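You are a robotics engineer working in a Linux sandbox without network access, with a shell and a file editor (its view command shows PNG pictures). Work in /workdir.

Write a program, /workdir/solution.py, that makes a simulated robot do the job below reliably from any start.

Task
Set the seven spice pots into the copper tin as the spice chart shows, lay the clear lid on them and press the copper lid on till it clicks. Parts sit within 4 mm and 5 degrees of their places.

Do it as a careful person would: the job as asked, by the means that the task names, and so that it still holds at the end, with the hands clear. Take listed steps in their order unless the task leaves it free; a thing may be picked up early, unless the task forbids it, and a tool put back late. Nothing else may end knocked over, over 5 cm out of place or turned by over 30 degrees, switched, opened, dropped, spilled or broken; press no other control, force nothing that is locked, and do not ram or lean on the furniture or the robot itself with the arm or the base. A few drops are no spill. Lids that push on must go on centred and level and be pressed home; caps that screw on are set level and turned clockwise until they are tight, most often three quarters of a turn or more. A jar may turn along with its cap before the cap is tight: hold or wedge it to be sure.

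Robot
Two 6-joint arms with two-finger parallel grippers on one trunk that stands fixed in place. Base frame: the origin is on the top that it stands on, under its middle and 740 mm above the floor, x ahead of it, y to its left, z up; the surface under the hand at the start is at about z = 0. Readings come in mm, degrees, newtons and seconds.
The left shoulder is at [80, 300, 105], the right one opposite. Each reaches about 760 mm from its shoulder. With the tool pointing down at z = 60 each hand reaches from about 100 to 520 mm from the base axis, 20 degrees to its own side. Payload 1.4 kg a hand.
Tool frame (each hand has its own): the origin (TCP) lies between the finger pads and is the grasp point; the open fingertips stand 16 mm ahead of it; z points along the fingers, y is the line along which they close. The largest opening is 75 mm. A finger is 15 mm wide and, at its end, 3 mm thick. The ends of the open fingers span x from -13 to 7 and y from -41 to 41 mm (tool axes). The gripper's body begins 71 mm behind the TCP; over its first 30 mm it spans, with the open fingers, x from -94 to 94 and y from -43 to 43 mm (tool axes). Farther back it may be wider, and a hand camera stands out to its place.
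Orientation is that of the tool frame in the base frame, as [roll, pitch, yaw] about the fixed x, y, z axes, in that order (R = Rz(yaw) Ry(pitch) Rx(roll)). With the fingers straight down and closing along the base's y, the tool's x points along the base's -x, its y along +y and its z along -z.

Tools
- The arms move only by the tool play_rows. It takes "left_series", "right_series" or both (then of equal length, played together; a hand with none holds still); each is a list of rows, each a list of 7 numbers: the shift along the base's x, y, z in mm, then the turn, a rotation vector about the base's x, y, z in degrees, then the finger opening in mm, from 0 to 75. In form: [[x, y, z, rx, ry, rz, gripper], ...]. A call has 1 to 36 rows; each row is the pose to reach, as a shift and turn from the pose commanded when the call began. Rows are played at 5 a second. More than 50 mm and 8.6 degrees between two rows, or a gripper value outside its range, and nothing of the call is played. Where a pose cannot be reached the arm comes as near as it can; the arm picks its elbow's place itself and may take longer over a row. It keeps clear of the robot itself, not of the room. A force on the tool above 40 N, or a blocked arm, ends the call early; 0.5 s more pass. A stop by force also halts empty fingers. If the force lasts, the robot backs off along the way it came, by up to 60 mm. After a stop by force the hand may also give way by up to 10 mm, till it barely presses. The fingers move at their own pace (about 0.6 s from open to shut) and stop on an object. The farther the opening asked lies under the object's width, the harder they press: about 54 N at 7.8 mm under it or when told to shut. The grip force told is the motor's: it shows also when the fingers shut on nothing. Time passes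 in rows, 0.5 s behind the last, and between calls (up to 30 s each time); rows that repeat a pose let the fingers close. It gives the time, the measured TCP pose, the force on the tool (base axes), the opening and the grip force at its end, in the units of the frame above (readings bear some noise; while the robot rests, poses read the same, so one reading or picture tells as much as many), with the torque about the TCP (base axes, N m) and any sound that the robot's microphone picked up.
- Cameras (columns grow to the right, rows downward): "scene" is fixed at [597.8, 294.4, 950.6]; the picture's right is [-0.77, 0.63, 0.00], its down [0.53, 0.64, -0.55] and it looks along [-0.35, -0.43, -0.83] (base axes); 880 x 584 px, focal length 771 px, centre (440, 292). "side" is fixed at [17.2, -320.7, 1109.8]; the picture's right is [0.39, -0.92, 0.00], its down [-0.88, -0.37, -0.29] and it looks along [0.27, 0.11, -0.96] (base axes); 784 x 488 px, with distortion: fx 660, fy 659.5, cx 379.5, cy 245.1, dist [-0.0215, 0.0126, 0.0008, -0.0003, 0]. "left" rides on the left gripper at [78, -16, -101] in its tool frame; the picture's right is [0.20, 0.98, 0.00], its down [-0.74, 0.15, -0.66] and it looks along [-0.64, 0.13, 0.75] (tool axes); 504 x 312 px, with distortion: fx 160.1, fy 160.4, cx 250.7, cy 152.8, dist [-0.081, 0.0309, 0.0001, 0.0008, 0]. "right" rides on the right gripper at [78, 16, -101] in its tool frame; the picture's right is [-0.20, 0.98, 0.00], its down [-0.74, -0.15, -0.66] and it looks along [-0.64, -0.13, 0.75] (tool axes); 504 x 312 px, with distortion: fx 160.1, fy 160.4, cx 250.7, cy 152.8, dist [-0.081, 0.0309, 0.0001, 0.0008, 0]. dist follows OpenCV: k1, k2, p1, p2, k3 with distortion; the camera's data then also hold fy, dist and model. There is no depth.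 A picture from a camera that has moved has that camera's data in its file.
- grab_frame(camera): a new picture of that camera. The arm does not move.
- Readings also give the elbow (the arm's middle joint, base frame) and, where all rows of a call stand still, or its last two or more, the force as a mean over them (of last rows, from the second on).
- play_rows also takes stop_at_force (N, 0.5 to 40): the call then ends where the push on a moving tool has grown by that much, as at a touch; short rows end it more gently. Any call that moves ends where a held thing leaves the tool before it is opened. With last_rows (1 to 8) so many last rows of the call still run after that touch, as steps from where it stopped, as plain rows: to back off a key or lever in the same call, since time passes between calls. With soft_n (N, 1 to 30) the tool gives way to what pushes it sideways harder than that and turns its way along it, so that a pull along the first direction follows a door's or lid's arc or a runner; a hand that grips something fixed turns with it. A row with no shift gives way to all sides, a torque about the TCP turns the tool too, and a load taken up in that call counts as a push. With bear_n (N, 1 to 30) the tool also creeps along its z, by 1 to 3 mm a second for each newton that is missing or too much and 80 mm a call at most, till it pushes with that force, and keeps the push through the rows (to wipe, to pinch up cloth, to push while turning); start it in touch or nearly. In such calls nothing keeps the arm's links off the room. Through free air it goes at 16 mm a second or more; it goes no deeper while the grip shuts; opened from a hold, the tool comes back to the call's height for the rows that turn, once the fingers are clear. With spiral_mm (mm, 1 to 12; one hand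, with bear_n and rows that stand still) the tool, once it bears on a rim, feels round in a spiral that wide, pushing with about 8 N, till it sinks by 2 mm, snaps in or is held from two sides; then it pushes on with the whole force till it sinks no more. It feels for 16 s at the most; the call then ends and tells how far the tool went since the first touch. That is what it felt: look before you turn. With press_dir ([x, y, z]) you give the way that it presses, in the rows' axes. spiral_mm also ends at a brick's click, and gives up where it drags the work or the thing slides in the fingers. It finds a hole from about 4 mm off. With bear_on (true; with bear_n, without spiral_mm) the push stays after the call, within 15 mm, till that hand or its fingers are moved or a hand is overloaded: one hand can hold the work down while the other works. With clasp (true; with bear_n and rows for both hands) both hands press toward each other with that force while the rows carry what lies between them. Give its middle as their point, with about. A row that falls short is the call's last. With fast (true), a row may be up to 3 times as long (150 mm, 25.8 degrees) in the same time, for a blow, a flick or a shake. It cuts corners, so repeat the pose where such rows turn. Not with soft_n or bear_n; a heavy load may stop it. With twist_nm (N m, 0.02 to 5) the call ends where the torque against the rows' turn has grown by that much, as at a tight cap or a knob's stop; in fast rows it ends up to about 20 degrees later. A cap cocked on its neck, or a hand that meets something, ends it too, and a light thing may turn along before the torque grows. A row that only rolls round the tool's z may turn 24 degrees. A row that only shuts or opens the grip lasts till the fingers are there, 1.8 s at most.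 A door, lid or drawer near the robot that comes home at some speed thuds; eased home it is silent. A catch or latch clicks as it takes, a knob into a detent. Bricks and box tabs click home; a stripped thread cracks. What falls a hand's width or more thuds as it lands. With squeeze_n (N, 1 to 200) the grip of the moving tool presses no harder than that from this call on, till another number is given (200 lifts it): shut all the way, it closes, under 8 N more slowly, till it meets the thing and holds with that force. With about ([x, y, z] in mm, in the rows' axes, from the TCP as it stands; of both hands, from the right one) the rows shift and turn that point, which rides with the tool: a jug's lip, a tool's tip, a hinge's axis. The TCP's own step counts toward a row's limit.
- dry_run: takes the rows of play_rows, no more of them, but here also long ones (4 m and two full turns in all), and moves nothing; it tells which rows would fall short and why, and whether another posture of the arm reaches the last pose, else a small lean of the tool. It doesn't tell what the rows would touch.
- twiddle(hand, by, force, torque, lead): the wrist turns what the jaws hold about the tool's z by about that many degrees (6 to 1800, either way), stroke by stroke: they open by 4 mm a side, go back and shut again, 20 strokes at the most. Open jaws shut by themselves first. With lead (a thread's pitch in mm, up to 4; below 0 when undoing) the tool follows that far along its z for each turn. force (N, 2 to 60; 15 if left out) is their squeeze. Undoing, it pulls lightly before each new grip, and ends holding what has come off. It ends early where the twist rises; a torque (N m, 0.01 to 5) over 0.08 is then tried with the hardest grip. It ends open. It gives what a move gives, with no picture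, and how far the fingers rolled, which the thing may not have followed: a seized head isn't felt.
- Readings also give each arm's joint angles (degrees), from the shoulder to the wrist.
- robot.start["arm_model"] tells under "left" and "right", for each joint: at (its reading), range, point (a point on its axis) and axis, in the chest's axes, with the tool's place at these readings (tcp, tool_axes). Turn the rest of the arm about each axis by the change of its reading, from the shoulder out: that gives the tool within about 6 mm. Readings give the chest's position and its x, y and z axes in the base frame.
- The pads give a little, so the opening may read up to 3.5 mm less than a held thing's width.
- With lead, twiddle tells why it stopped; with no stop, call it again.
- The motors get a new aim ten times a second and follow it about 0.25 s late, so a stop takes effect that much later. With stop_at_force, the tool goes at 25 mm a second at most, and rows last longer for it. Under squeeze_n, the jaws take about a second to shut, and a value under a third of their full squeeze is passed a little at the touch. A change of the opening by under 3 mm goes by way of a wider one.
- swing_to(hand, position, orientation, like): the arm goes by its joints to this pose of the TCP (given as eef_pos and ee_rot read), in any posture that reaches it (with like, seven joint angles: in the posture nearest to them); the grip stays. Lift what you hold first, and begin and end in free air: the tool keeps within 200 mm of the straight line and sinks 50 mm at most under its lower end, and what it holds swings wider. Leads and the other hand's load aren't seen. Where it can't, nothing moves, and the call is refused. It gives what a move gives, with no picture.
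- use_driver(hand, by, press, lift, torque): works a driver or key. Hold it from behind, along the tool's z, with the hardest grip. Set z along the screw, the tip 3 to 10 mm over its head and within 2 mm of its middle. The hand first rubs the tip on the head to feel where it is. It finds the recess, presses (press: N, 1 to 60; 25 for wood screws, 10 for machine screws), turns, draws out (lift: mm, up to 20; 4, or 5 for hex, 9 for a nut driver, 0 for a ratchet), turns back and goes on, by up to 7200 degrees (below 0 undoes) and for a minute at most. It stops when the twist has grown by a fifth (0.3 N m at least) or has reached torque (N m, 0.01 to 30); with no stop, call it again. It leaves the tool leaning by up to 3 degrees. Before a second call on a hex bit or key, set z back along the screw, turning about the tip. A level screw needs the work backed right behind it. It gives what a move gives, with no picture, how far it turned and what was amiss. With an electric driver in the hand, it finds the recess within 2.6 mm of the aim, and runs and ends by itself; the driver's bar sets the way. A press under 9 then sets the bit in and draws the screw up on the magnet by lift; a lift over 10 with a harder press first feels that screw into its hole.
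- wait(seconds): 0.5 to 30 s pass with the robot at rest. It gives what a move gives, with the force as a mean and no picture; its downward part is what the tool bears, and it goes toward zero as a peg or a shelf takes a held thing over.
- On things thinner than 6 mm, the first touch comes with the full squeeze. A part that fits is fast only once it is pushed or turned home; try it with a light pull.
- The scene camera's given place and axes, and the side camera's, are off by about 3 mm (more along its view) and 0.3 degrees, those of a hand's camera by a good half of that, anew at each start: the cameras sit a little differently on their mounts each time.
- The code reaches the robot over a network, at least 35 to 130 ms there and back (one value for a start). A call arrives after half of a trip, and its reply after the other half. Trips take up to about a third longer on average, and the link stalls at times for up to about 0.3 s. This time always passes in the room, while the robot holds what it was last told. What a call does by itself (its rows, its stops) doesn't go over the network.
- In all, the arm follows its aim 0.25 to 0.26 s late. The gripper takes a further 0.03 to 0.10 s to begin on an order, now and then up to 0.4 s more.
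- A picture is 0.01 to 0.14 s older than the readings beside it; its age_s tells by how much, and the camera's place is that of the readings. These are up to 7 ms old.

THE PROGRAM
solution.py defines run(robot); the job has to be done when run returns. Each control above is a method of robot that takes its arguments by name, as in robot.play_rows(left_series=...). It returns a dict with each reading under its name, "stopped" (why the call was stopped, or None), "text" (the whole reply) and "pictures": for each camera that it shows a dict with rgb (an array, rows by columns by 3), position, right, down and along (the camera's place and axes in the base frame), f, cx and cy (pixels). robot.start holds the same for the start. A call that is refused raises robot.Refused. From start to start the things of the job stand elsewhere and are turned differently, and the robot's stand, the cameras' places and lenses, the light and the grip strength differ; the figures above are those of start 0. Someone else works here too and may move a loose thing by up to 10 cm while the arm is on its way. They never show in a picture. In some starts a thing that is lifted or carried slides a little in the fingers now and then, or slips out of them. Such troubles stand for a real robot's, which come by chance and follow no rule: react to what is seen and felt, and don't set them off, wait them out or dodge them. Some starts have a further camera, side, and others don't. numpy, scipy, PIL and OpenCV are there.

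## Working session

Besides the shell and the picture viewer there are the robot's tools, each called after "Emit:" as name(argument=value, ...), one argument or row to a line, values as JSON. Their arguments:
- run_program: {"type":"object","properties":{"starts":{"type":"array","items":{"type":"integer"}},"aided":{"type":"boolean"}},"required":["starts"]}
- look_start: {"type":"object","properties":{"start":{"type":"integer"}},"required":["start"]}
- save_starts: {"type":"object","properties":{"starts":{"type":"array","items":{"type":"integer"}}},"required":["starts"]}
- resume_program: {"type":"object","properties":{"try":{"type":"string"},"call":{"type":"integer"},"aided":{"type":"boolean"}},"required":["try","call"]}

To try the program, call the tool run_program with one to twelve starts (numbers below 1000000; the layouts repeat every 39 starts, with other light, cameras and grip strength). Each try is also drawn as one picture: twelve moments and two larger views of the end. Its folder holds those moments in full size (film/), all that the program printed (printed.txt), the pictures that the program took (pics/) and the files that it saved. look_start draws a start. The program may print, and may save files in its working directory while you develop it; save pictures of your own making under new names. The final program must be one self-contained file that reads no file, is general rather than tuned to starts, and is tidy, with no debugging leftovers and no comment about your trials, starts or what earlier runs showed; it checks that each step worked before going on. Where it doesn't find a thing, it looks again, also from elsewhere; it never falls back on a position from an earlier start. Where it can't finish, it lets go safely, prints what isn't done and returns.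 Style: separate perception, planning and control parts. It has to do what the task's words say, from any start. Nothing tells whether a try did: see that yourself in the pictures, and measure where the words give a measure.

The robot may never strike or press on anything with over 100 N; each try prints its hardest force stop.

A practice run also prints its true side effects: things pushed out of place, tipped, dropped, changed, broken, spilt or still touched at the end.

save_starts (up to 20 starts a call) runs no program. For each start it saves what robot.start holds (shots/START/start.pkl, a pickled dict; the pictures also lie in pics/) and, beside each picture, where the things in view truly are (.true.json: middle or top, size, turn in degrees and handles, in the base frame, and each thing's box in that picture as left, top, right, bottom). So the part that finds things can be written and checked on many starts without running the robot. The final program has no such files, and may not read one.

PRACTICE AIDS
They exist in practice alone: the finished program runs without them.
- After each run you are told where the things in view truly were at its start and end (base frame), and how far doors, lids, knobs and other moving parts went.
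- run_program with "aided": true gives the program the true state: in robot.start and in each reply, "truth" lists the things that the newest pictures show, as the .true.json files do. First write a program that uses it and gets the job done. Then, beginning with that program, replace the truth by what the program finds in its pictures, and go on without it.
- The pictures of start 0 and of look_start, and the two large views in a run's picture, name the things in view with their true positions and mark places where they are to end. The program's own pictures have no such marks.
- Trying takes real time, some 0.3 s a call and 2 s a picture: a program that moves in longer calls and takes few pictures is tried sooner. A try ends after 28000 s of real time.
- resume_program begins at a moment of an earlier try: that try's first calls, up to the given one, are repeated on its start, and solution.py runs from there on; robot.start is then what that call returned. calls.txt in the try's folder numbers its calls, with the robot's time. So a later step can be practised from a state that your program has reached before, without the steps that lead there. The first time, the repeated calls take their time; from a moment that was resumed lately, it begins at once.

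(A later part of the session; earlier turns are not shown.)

```bash
cd /workdir/dev; cat p2.py
```

```text
# ======================================================================================
# Planning
# ======================================================================================

CARRY_HEIGHT = 70.0  # of a carried part's foot
TRAVEL_HEIGHT = 102.0  # of an empty hand
TURN_STEP = np.radians(7.5)  # per row
POT_GRIP_DEPTH = 11.0
RELEASE_GAP = 5.0  # how much wider than the part the fingers open in the tin
HEADINGS = np.array([pose(rotation=facing(heading)) for heading in range(-180, 180, 6)])
LID_SEAT = 18.0  # height of the shut lid's top rim over the tin's

# The hand as balls (x, y, z, radius) and the camera mast as capsules (end, end, radius).
HAND_BALLS = np.array([(12, 40, 69, 36), (12, -40, 69, 36), (66, 40, 69, 36), (66, -40, 69, 36),
                       (0, 38, -14, 13), (0, -38, -14, 13), (-92, 0, 118, 22), (45, 0, 190, 50)])
MAST = (((0, 0, -5), (0, 0, 10), 48.0), ((0, 0, 0), (0, 0, 120), 28.0),
        ((0, 0, 130), (-160, 0, 560), 20.0))


def place_of(name, tin):
    """Where a part belongs, given the tin's frame."""
    pot_rims = tin[2, 3] - TIN_SHAPE.height + TIN_FLOOR + POT_SHAPE.height
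    lid_rims = {CLEAR_LID: pot_rims + CLEAR_SHAPE.height, COPPER_LID: tin[2, 3] + LID_SEAT}
    height = lid_rims.get(name, pot_rims)
    offset = np.zeros(3) if CHART.get(name) is None else facing(CHART[name])[:, 0] * RING_RADIUS
    return pose(np.r_[tin[:2, 3], height] + offset)


def grip_width(shape):
    return 2 * (KNOB_RADIUS if shape.knob else shape.radius)


def grips_for(shape):
    """Hand poses in a part's frame, with a small cost for the less handy ones.

    A pot is held across its wall just under the rim, so that only the thin fingertips go
    between its neighbours; a lid is held by its knob.
    """
    if shape.knob:
        options = [(lean, 0.0, 2.5 + 0.1 * abs(lean)) for lean in (-10, 0, 10, 20, 28)]
    else:
        options = [(lean, shift, -POT_GRIP_DEPTH) for lean in (0, 10, 20, 28) for shift in (-3, 0, 3)]
        options += [(lean, 0.15 * lean, -POT_GRIP_DEPTH - 4) for lean in (-12, -24, -36, -48)]
    grips = [pose([shift, 0, height] - facing(0, lean) @ FINGERTIP, facing(0, lean))
             for lean, shift, height in options]
    costs = [((lean - 6) / 35) ** 2 + (shift / 8) ** 2 for lean, shift, _ in options]
    return np.array(grips), np.array(costs)


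def hand_points(opening):
    """Points on the hand's surface, dense at the fingertips."""
    heights = [*range(-16, 8, 2), 12, 30, 52, 66]
    corners = np.vstack([finger_points(opening, heights, sign) for sign in (1, -1)])
    return np.vstack([corners, (corners[1::4] + corners[3::4]) / 2, PALM, CAMERA_BOX])


def distance_to_part(points, shape, frame):
    local = (points - frame[:3, 3]) @ frame[:3, :3]
    radial = np.hypot(local[..., 0], local[..., 1])

    def distance(beside, above):
        return np.where(above > 0, np.hypot(np.maximum(beside, 0), above), np.maximum(beside, above))

    beside = radial - shape.radius
    if shape is TIN_SHAPE:
        beside = np.maximum(beside, shape.hole - radial)
    result = distance(beside, local[..., 2])
    if shape.knob:
        result = np.minimum(result, distance(radial - KNOB_RADIUS, local[..., 2] - shape.knob))
    return result


def distance_to_capsule(points, start, end, radius):
    start, axis = np.asarray(start, float), np.subtract(end, start)
    share = np.clip(((points - start) * axis).sum(-1) / (axis * axis).sum(-1), 0, 1)
    return np.linalg.norm(points - start - share[..., None] * axis, axis=-1) - radius


def shortfall(value, ample, least):
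    """A cost that is zero from ample on, one at least, and without bound below that."""
    return np.where(value < least, np.inf, (np.maximum(ample - value, 0) / (ample - least)) ** 2)


def above(hands, height):
    """The poses lifted to a height, unless they are higher."""
    return raised(hands, np.maximum(height - hands[..., 2, 3], 0))


def carry_lift(shape, frame):
    """How far a part must rise from a place to pass over the others."""
    return max(CARRY_HEIGHT + (6 if shape.knob else 0) + shape.height - frame[2, 3], 10.0)


@dataclass
class Plan:
    side: str
    grasp: np.ndarray  # the hand's pose in the frame of the part as it stands
    opening: float
    cost: float
    stopover: np.ndarray = None  # where to set the part down if it cannot go straight to its place


class Planner:
    """Chooses the arm, the grip and the hand's heading. The parts are round, so the heading
    for setting one down is free of the heading for picking it up."""

    STOPOVER_COST = 2.5

    def __init__(self, scene, arms):
        self.scene, self.arms = scene, arms
        self._unreachable = {side: [] for side in SIDES}

    def rule_out(self, side, hand):
        """Keep later plans away from a pose that the arm cannot take."""
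        self._unreachable[side].append(hand)

    def left_bound(self):
        """The y up to which there is surely room before the wall on the left."""
        ys = [self.scene.frame(name)[1, 3] for name in self.scene.known]
        beyond_tin = self.scene.frame(TIN)[1, 3] + 430 if TIN in self.scene.known else 0
        return max(395, beyond_tin, max(ys, default=0) + 110)

    def parking(self, side):
        y = min(420, self.left_bound() - 125) if side == "left" else -420
        offset = y - self.arms[side].base[1]
        return pose([270, y, 185], facing(np.degrees(np.arctan2(offset, 190)), 14))

    def posture_cost(self, side, hands):
        """Cost of hand poses by their nearness to joint limits, the robot itself and the room."""
        arm, other = self.arms[side], next(s for s in SIDES if s != side)
        _, room, elbows = arm.inverse(hands, self.scene.calibration.joint_bias(side))
        balls, radii = transform(hands, HAND_BALLS[:, :3]), HAND_BALLS[:, 3]
        parked = transform(self.parking(other), np.array([(0, 0, 60), (45, 0, 190)]))
        capsules = [*MAST, (np.r_[arm.base, 100], elbows[..., None, :], 41.0), (*parked, 85.0)]
        capsules += [(np.r_[a.base, 0], np.r_[a.base, 91], 62.0) for a in self.arms.values()]
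        body = (np.min([distance_to_capsule(balls, *c) for c in capsules], 0) - radii).min(-1)
        chart = (CHART_FOOT_X + CHART_LEAN * balls[..., 2] - balls[..., 0] - radii).min(-1)
        wall = self.left_bound() - np.maximum((balls[..., 1] + radii).max(-1), elbows[..., 1] + 55)
        cost = (1.5 * shortfall(room, 10, 1.5) + 5 * shortfall(body, 25, -8)
                + 2 * shortfall(wall, 30, 5) + 3 * np.minimum(shortfall(chart, 12, -10), 2))
        for failed in self._unreachable[side]:
            moved = np.linalg.norm(balls - transform(failed, HAND_BALLS[:, :3]), axis=-1).max(-1)
            cost += 4 * shortfall(moved, 60, 18)
        return cost

    def costs(self, side, hands, opening, lift, parts):
        """Cost of coming down to hand poses among the parts, and of rising from them."""
        cost = self.posture_cost(side, hands) + self.posture_cost(side, raised(hands, lift)) / 2
        usable = np.isfinite(cost)
        points = transform(hands[usable], hand_points(opening))
        gap = np.full(len(points), np.inf)
        for shape, frame in parts:
            if level_gap(frame, hands[0, 0]) < shape.radius + 140:
                gap = np.minimum(gap, distance_to_part(points, shape, frame).min(-1))
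        cost[usable] += 8 * shortfall(gap, 5, -3)
        return cost

    def direct(self, name, source, target):
        """The best way for one hand to take a part from one place to another, or None."""
        shape, parts = SHAPES[name], self.scene.parts(but=[name])
        grips, handiness = grips_for(shape)
        grasps = HEADINGS[None] @ grips[:, None]
        narrow = grip_width(shape) + RELEASE_GAP
        best = None
        for side in SIDES:
            placing = self.costs(side, target @ grasps, narrow, carry_lift(shape, target), parts)
            for opening, extra in ((narrow + 13, 0.0), (narrow + 2, 1.5)):
                picking = self.costs(side, source @ grasps, opening, carry_lift(shape, source), parts)
                total = picking + (placing.min(1) + handiness + extra)[:, None]
                index = np.unravel_index(total.argmin(), total.shape)
                if total[index] < (best.cost if best else np.inf):
                    best = Plan(side, grasps[index], opening, total[index])
        return best

    def plan(self, name, target):
        """How to pick a part up: to go straight to the target, or to a free spot on the way."""
        source = self.scene.frame(name)
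        best = self.direct(name, source, target)
        if best and best.cost < 2 * self.STOPOVER_COST:
            return best
        for spot in self.free_spots(name, source, target)[:8]:
            first, second = self.direct(name, source, spot), self.direct(name, spot, target)
            if first and second:
                cost = first.cost + second.cost + self.STOPOVER_COST
                if best is None or cost < best.cost:
                    best = Plan(first.side, first.grasp, first.opening, cost, spot)
        return best

    def free_spots(self, name, source, target):
        """Free places on the board between the arms, those nearest to the way first."""
        shape, parts = SHAPES[name], self.scene.parts(but=[name])
        spots = [pose([x, y, BOARD_TOP + shape.height])
                 for x in np.linspace(180 + shape.radius, 460 - shape.radius, 5)
                 for y in np.linspace(-270 + shape.radius, 200 - shape.radius, 9)]
        free = [spot for spot in spots if all(
            level_gap(spot, frame) > shape.radius + other.radius + 18 for other, frame in parts)]
        return sorted(free, key=lambda spot: level_gap(spot, source) + 1.5 * level_gap(spot, target))

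    def heading_for(self, name, side, target):
        """The turn about the upright with which a held part is best set down, or None."""
        shape = SHAPES[name]
        hands = (target @ HEADINGS @ self.scene.grip(name))[None]
        cost = self.costs(side, hands, grip_width(shape) + RELEASE_GAP, carry_lift(shape, target),
                          self.scene.parts(but=[name]))[0]
        roll = self.arms[side].inverse(hands[0])[0][:, 5] - self.scene.readings.angles(side)[5]
        cost += 0.15 * np.abs(roll)
        return HEADINGS[cost.argmin()] if np.isfinite(cost.min()) else None

    def viewpoint(self, side, point, height):
        """A hand pose from which its camera looks down on a point, and its cost."""
        ahead = np.array([pose([shift, 0, 0], facing(0, lean))
                          for shift, lean in ((25, 0), (25, 12), (-10, 12), (-50, 22))])
        hands = pose(np.r_[point[:2], height]) @ HEADINGS[None] @ ahead[:, None]
        roll = self.arms[side].inverse(hands)[0][..., 5]
        cost = self.posture_cost(side, hands) + 0.3 * roll ** 2 + 0.4 * np.arange(4)[:, None]
        index = np.unravel_index(cost.argmin(), cost.shape)
        return hands[index], cost[index]

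    def aim(self, name):
        """A part's place in the tin; for a pot, shifted a little toward the middle of its gap."""
        place = place_of(name, self.scene.frame(TIN))
        if name not in CHART:
            return place
        shifts = np.vstack([spokes(12)[:, :2] * radius for radius in (0.0, 0.5, 1.0, 1.5)])
        cost = 0.5 * (shifts ** 2).sum(1)
        for other in {TIN, *self.scene.in_tin()} - {name}:
            apart = np.linalg.norm(place[:2, 3] + shifts - self.scene.frame(other)[:2, 3], axis=1)
            gap = TIN_SHAPE.hole - apart if other == TIN else apart - POT_SHAPE.radius
            cost += np.clip(2.5 + POT_SHAPE.radius - gap, 0, 6) ** 2
        place[:2, 3] += shifts[cost.argmin()]
        return place

    def drop_risk(self, name, points):
        """How likely a pot would be to tip over if it fell at these points (x, y)."""
        risk = 0.2 * (np.abs(points[..., 0] - np.mean(BOARD_EDGE_BAND)) < 25)
        for shape, frame in self.scene.parts(but=[name]):
            apart = np.linalg.norm(points - frame[:2, 3], axis=-1)
            over = apart < shape.radius + POT_SHAPE.radius
            if shape is TIN_SHAPE:
                over &= apart > shape.hole - POT_SHAPE.radius
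            risk = np.maximum(risk, over * (0.3 if shape is CLEAR_SHAPE else 1.0))
        return risk

    def route(self, side, start, end, load=None):
        """A path between two raised poses by way of the best of many corners.

        It keeps a carried pot off the other parts as far as it can, and turns the hand where
        there is room, the way that the wrist can roll.
        """
        base, ends = self.arms[side].base, np.array([start[:3, 3], end[:3, 3]])
        corners = np.array([ends.mean(0)] + [
            (x, y, ends[:, 2].max()) for x in range(115, 450, 30)
            for y in np.linspace(ends[:, 1].min() - 110, ends[:, 1].max() + 110, 15)])[:, None]
        shares = np.linspace(0, 1, 17)[:, None]
        tracks = np.concatenate([ends[0] + shares * (corners - ends[0]),
                                 corners + shares[1:] * (ends[1] - corners)], 1)
        lengths = np.linalg.norm(np.diff(tracks, axis=1, prepend=tracks[:, :1]), axis=-1)
        risk = self.drop_risk(load, tracks[..., :2]) if load in CHART else 0 * lengths
        radial = np.linalg.norm(tracks[..., :2] - base, axis=-1)
        progress = np.cumsum((lengths + 1e-6) * np.where((risk > 0.5) | (radial < 170), 0.05, 1), 1)
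        progress /= progress[:, -1:]
        progress[:, 0] = 0
        hands = turning_poses(tracks, progress, start, end, base)
        posture = np.minimum(self.posture_cost(side, hands), 40)
        if load:
            posture += np.minimum(shortfall(radial - SHAPES[load].radius, 90, 55), 40)
        best = ((lengths * (1 + 10 * risk + posture)).sum(1) + 10 * posture.max(1)).argmin()
        whole_turn = np.linalg.norm(turn_between(hands[best, :-1], hands[best, 1:]), axis=-1)
        rows = np.r_[0, np.cumsum(np.maximum(lengths[best, 1:] / 38, whole_turn / TURN_STEP) + 1e-6)]
        marks = np.linspace(0, rows[-1], int(rows[-1]) + 2)[1:]
        points = np.stack([np.interp(marks, rows, axis) for axis in tracks[best].T], -1)
        return list(turning_poses(points, np.interp(marks, rows, progress[best]), start, end, base))


def turning_poses(points, shares, start, end, base):
    """Poses at the points whose axes have gone these shares of the way from start to end."""

    def heading(frame):
        azimuth = np.arctan2(*(frame[:2, 3] - base)[::-1])
        return azimuth + wrap(np.arctan2(frame[1, 0], frame[0, 0]) - azimuth)

    swing = np.array([0, 0, heading(end) - heading(start)])
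    lean = turn_between(start, nudged(end, np.r_[0, 0, 0, -swing]))
    flat = shares.reshape(-1, 1)
    poses = np.tile(np.eye(4), (len(flat), 1, 1))
    poses[:, :3, :3] = turn(flat * swing) @ turn(flat * lean) @ start[:3, :3]
    poses[:, :3, 3] = points.reshape(-1, 3)
    return poses.reshape(shares.shape + (4, 4))


def straight_path(start, end, step):
    twist = twist_between(start, end)
    count = int(max(np.linalg.norm(twist[:3]) / step, np.linalg.norm(twist[3:]) / TURN_STEP)) + 1
    return [nudged(start, twist * (i + 1) / count) for i in range(count)]
```

```bash
cd /workdir/dev; cat p3.py
```

```text
# ======================================================================================
# Control
# ======================================================================================


class Setback(Exception):
    """A step did not work out; it may be tried again after a new look."""


class Arm:
    """Moves one hand to true poses."""

    ROWS_PER_CALL = 20  # keeps a call's turn well under half a circle

    def __init__(self, robot, side, scene, planner):
        self.robot, self.side, self.planner = robot, side, planner
        self.readings, self.calibration = scene.readings, scene.calibration
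        self.opening = WIDE_OPEN
        self.heard = ""

    def hand(self):
        return self.calibration.hand(self.side)

    def width(self):
        return self.readings.opening(self.side)

    def _series(self, twists):
        return {self.side + "_series": [
            [*map(float, twist[:3]), *map(float, np.degrees(twist[3:])), float(self.opening)]
            for twist in twists]}

    def play(self, twists, **options):
        """Play rows. Gives whether they ran to their end."""
        self.readings.reply = self.robot.play_rows(**self._series(twists), **options)
        self.heard += str(self.readings.reply.get("heard", ""))
        return not self.readings.reply["stopped"]

    def _follow(self, path, **options):
        origin = self.readings.hand(self.side)
        for stretch in np.array_split(np.array(path), -(-len(path) // self.ROWS_PER_CALL)):
            twists = [twist_between(origin, waypoint) for waypoint in stretch]
            if not self.play(twists + twists[-1:], **options):
                return False
            origin = stretch[-1]
        return True

    def can_reach(self, target):
        origin = self.readings.hand(self.side)
        path = straight_path(origin, self.calibration.reading_for(self.side, target), 20)
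        reply = self.robot.dry_run(**self._series([twist_between(origin, p) for p in path]))
        return "fall short" not in reply["text"]

    def move(self, target, step=12.0, **options):
        """Go straight to a pose."""
        reading = self.calibration.reading_for(self.side, target)
        return self._follow(straight_path(self.readings.hand(self.side), reading, step), **options)

    def travel(self, target, load=None):
        """Go from one raised pose to another."""
        reading = self.calibration.reading_for(self.side, target)
        path = self.planner.route(self.side, self.readings.hand(self.side), reading, load)
        return self._follow(path) and np.linalg.norm(self.hand()[:3, 3] - target[:3, 3]) < 15

    def align(self, target, point, tolerance, tries=3):
        """Correct the pose till a point that rides with the hand is right. Gives what is left."""
        for attempt in range(tries + 1):
            hand = self.hand()
            error = transform(target, point[None])[0] - transform(hand, point[None])[0]
            if attempt == tries or (np.linalg.norm(error[:2]) < tolerance and abs(error[2]) < 2.2):
                return np.linalg.norm(error)
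            self.move(nudged(hand, 0.85 * twist_between(hand, target)))

    def bear_down(self, force, rows=6, **options):
        self.play(np.zeros((rows, 6)), bear_n=force, press_dir=[0, 0, -1], **options)

    def set_opening(self, opening):
        self.opening = min(opening, WIDE_OPEN)
        if not self.play(np.zeros((2, 6))):
            self.play(np.zeros((2, 6)))
```

```bash
cd /workdir/dev; cat p4.py
```

```text
# ======================================================================================
# The steps of the job
# ======================================================================================


class Job:
    ATTEMPTS = 8
    GUARD_FORCE = 16.0
    TOLERANCE = 3.3  # seen from above; leaves room for the error of the measurement

    # Where the hands look for the parts: (x, y toward the arm's own side).
    LOOKOUTS = ((300, 130), (170, 60), (400, 60), (330, 380))
    MORE_LOOKOUTS = ((170, 450), (300, 0), (420, 200), (200, 230), (420, 480), (290, 580),
                     (130, 140), (220, -100), (420, -100))

    def __init__(self, robot):
        self.robot = robot
        kinematics = {side: Kinematics(robot.start, side) for side in SIDES}
        self.scene = Scene(robot, Readings(robot.start), kinematics)
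        self.planner = Planner(self.scene, kinematics)
        self.arms = {side: Arm(robot, side, self.scene, self.planner) for side in SIDES}
        self.parked = set()
        self.to_do = [*CHART, CLEAR_LID, COPPER_LID]

    def carry_out(self):
        self.survey()
        for name in list(self.to_do):
            if name == CLEAR_LID:
                self.check_pots()
            if name not in CHART:
                self.scene.covered = set(self.scene.in_tin()) - set(self.to_do)
            self.put_in_place(name)
            self.to_do.remove(name)

    # ---- taking turns

    def use(self, side):
        """Clear the other arm out of the way and give this one."""
        for other in SIDES:
            if other != side:
                self.park(other)
        self.parked.discard(side)
        return self.arms[side]

    def park(self, side):
        if side not in self.parked:
            self.go_empty(self.arms[side], self.planner.parking(side))
            self.parked.add(side)

    @staticmethod
    def go_empty(arm, target):
        if arm.hand()[2, 3] < TRAVEL_HEIGHT - 8:
            arm.move(above(arm.hand(), TRAVEL_HEIGHT))
        return arm.travel(target)

    # ---- finding things

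    def sees(self, name, side):
        return name in self.scene.look(side) or name in self.scene.look(side)

    def look_at(self, point, side=None, height=135.0):
        views = {s: self.planner.viewpoint(s, point, height) for s in ([side] if side else SIDES)}
        side = min(views, key=lambda s: views[s][1] + (s in self.parked))
        hand, cost = views[side]
        if cost < 4:
            arm = self.use(side)
            if arm.hand()[2, 3] > TRAVEL_HEIGHT - 8:
                arm.opening = WIDE_OPEN
            self.go_empty(arm, hand)
            self.scene.look(side)

    def survey(self):
        """Find all parts, and see them from near by, which also calibrates both arms."""
        scene = self.scene
        for camera in scene.fixed_cameras:
            scene.study(camera, self.robot.start["pictures"][camera])
        for side, sign in SIDES.items():
            for x, y in self.LOOKOUTS:
                self.look_at((x, min(y * sign, self.planner.left_bound() - 150)), side)
        for name in SHAPES:
            if name in scene.known - scene.confirmed:
                self.look_at(scene.frame(name)[:3, 3])
        self.find(*SHAPES)

    def find(self, *names):
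        """Look around till the places of these parts are known, first where they last were."""
        scene = self.scene

        def wanted():
            return [name for name in names if name not in scene.known]

        sides = sorted(SIDES, key=lambda side: side in self.parked)
        stations = [(scene.last_seen[name], None, 125) for name in wanted() if name in scene.last_seen]
        stations += [((x, y * SIDES[side]), side, height)
                     for points, height in ((self.LOOKOUTS, 125), (self.MORE_LOOKOUTS, 110))
                     for side in sides for x, y in points]
        for count, station in enumerate(stations):
            if wanted():
                self.look_at(*station)
            for camera in scene.fixed_cameras:
                if wanted() and count % 3 == 0:
                    scene.look(camera)
        if wanted():
            raise Setback("not found: " + ", ".join(wanted()))

    # ---- checking

    def is_in_place(self, name):
        if not self.scene.known >= {name, TIN}:
            return False
        if name == COPPER_LID and not any(self.clicked(arm) for arm in self.arms.values()):
            return False
        frame, place = self.scene.frame(name), place_of(name, self.scene.frame(TIN))
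        tolerance = self.TOLERANCE if name in CHART else 5.0  # the tin's wall centres a lid
        return (level_gap(frame, place) < tolerance and abs(frame[2, 3] - place[2, 3]) < 3
                and tilt_degrees(frame) < (4 if name in CHART else 1.8))

    @staticmethod
    def clicked(arm):
        return "snap" in arm.heard or "click" in arm.heard

    def check_pots(self):
        """Look over the filled tin, and reset any pot that a later one has pushed aside."""
        for _ in range(3):
            self.look_at(self.scene.frame(TIN)[:3, 3], height=110)
            self.find(TIN, *CHART)
            astray = [name for name in CHART if not self.is_in_place(name)]
            if not astray:
                return
            for name in astray:
                self.put_in_place(name)

    # ---- moving one part

    def put_in_place(self, name):
        trouble = "it does not sit right"
        for _ in range(self.ATTEMPTS):
            self.find(name, TIN)
            if self.is_in_place(name):
                return
            try:
                plan = self.pick_up(name)
                self.set_down(name, plan.stopover)
            except Setback as setback:
                trouble = str(setback)
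                print(f"{name}: {trouble}")
                self.put_aside()
        if not self.is_in_place(name):
            raise Setback(f"{name}: {trouble}")

    def approach(self, name):
        """Bring a hand over a part and see that it still stands there. Gives the plan."""
        scene = self.scene
        for _ in range(8):
            self.find(name, TIN)
            expected = scene.frame(name)
            plan = self.planner.plan(name, self.planner.aim(name))
            if plan is None:
                self.look_at(expected[:3, 3])
                break
            arm = self.use(plan.side)
            if arm.hand()[2, 3] < TRAVEL_HEIGHT - 8:
                arm.move(above(arm.hand(), TRAVEL_HEIGHT))
            arm.opening = plan.opening
            arm.travel(above(expected @ raised(plan.grasp, 30), TRAVEL_HEIGHT))
            if not self.sees(name, plan.side):
                scene.forget(name)
                continue
            found = scene.frame(name)
            if level_gap(expected, found) < 10 and tilt_degrees(np.linalg.inv(expected) @ found) < 5:
                if arm.can_reach(found @ plan.grasp):
                    return plan
                self.planner.rule_out(plan.side, found @ plan.grasp)
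        raise Setback("found no way to get a hand to it")

    def pick_up(self, name):
        scene, shape = self.scene, SHAPES[name]
        plan = self.approach(name)
        arm, poised = self.arms[plan.side], raised(plan.grasp, 22)
        arm.move(scene.frame(name) @ poised)
        if not self.sees(name, plan.side) or level_gap(arm.hand(), scene.frame(name) @ poised) > 10:
            raise Setback("it is no longer under the hand")
        arm.align(scene.frame(name) @ poised, FINGERTIP, 2.0)
        grasp = scene.frame(name) @ plan.grasp
        if (not arm.move(grasp, 5, stop_at_force=self.GUARD_FORCE)
                or arm.align(grasp, FINGERTIP, 1.2) > 4):
            self.planner.rule_out(plan.side, grasp)
            arm.move(raised(arm.hand(), 30))
            raise Setback("the fingers did not get down to it")
        arm.set_opening(0)
        if abs(arm.width() - grip_width(shape) + 1.5) > 4:
            arm.set_opening(plan.opening)
            scene.forget(name)
            raise Setback("the fingers did not shut on it")
        lift = carry_lift(shape, scene.frame(name))
        scene.attach(name, plan.side)
        arm.move(raised(arm.hand(), lift), 10)
        self.watch_load(name)
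        return plan

    def watch_load(self, name):
        """See that a part is still held, and how. Gives the names of the parts seen."""
        arm = self.arms[self.scene.holder[name]]
        if arm.width() < grip_width(SHAPES[name]) - 8:
            self.scene.forget(name)
            arm.move(above(raised(arm.hand(), 5), TRAVEL_HEIGHT))
            arm.set_opening(WIDE_OPEN)
            raise Setback("it slipped out of the fingers")
        return self.scene.look(arm.side)

    def set_down(self, name, spot=None):
        """Set a held part on a spot, or else in its place in the tin, and let go."""
        scene, shape = self.scene, SHAPES[name]
        arm = self.arms[scene.holder[name]]

        def target():
            return self.planner.aim(name) if spot is None else spot

        def hand_at(height):
            return raised(target() @ heading @ scene.grip(name), height)

        stages = {CLEAR_LID: (12, 3), COPPER_LID: (15,)}.get(name, (48, 39, 20, 4))
        for _ in range(6):
            expected = target()
            heading = self.planner.heading_for(name, arm.side, expected)
            if heading is None:
                raise Setback("this grip does not reach its place")
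            arm.travel(hand_at(carry_lift(shape, expected)), name)
            if TIN not in self.watch_load(name) and spot is None:
                self.find_tin_again(name)
            if level_gap(expected, target()) > 8:
                continue
            if not arm.can_reach(hand_at(0)):
                self.planner.rule_out(arm.side, hand_at(0))
                continue
            if self.lower(name, hand_at, stages if spot is None else (5,)):
                if name != COPPER_LID or spot is not None:
                    arm.move(hand_at(-1), 3, stop_at_force=self.GUARD_FORCE)
                    return self.let_go(name)
                if self.press_home(arm, hand_at):
                    return self.let_go(name)
            arm.move(raised(arm.hand(), carry_lift(shape, scene.frame(name))), 8)
            self.watch_load(name)
        raise Setback("it does not go into its place")

    def lower(self, name, hand_at, stages):
        """Bring a held part down through these heights, with a look and a correction at each."""
        arm = self.arms[self.scene.holder[name]]
        for height in stages:
            unhindered = arm.move(hand_at(height), 5, stop_at_force=self.GUARD_FORCE)
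            self.watch_load(name)
            on_course = TIN in self.scene.known and level_gap(arm.hand(), hand_at(height)) < 8
            if not (unhindered and on_course):
                return False
            foot = np.linalg.inv(self.scene.grip(name)) @ [0, 0, -SHAPES[name].height, 1]
            arm.align(hand_at(height), foot[:3], 1.0)
        return True

    def press_home(self, arm, hand_at):
        """Seat the copper lid over the tin's rim and press. Gives whether it clicked."""
        arm.heard = ""
        arm.move(hand_at(-1), 2, stop_at_force=8)
        on_rim = arm.hand()[2, 3] > hand_at(4.5)[2, 3]
        arm.bear_down(28, **({"spiral_mm": 4} if on_rim else {}))
        if not self.clicked(arm) and arm.hand()[2, 3] < hand_at(1)[2, 3]:
            arm.move(raised(arm.hand(), -6), 1, stop_at_force=10)
        arm.bear_down(2)
        return self.clicked(arm)

    def find_tin_again(self, name):
        """The tin did not show under a held part: unless that hides it, look for it."""
        scene = self.scene
        self.watch_load(name)
        for camera in (scene.holder[name], *scene.fixed_cameras):
            if TIN not in scene.known:
                scene.look(camera)
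        if TIN not in scene.known:
            raise Setback("the tin is not where it was")

    def let_go(self, name):
        arm = self.arms[self.scene.holder[name]]
        self.scene.detach(name)
        arm.set_opening(grip_width(SHAPES[name]) + RELEASE_GAP * (1 if name in CHART else 3))
        arm.move(raised(arm.hand(), 22), 5)
        arm.opening = WIDE_OPEN
        arm.move(above(raised(arm.hand(), 20), TRAVEL_HEIGHT))
        self.sees(name, arm.side)

    def put_aside(self):
        """Set whatever is held down on a free spot, or failing that on what lies under it."""
        scene = self.scene
        for name, side in list(scene.holder.items()):
            arm, here = self.arms[side], scene.frame(name)
            spots = [spot for spot in self.planner.free_spots(name, here, here)[:12]
                     if self.planner.heading_for(name, side, spot) is not None]
            for spot in spots[:3]:
                if name in scene.holder:
                    with suppress(Setback):
                        self.set_down(name, spot)
            if name in scene.holder:
                depth = scene.frame(name)[2, 3] - SHAPES[name].height
                arm.move(raised(arm.hand(), -depth), 4, stop_at_force=8)
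                self.let_go(name)

    def withdraw(self):
        self.put_aside()
        for side in SIDES:
            self.park(side)


def run(robot):
    job = Job(robot)
    try:
        job.carry_out()
    except (Setback, robot.Refused) as trouble:
        print(f"Stopped, {trouble}. Not done: {', '.join(job.to_do)}.")
    finally:
        job.withdraw()
```

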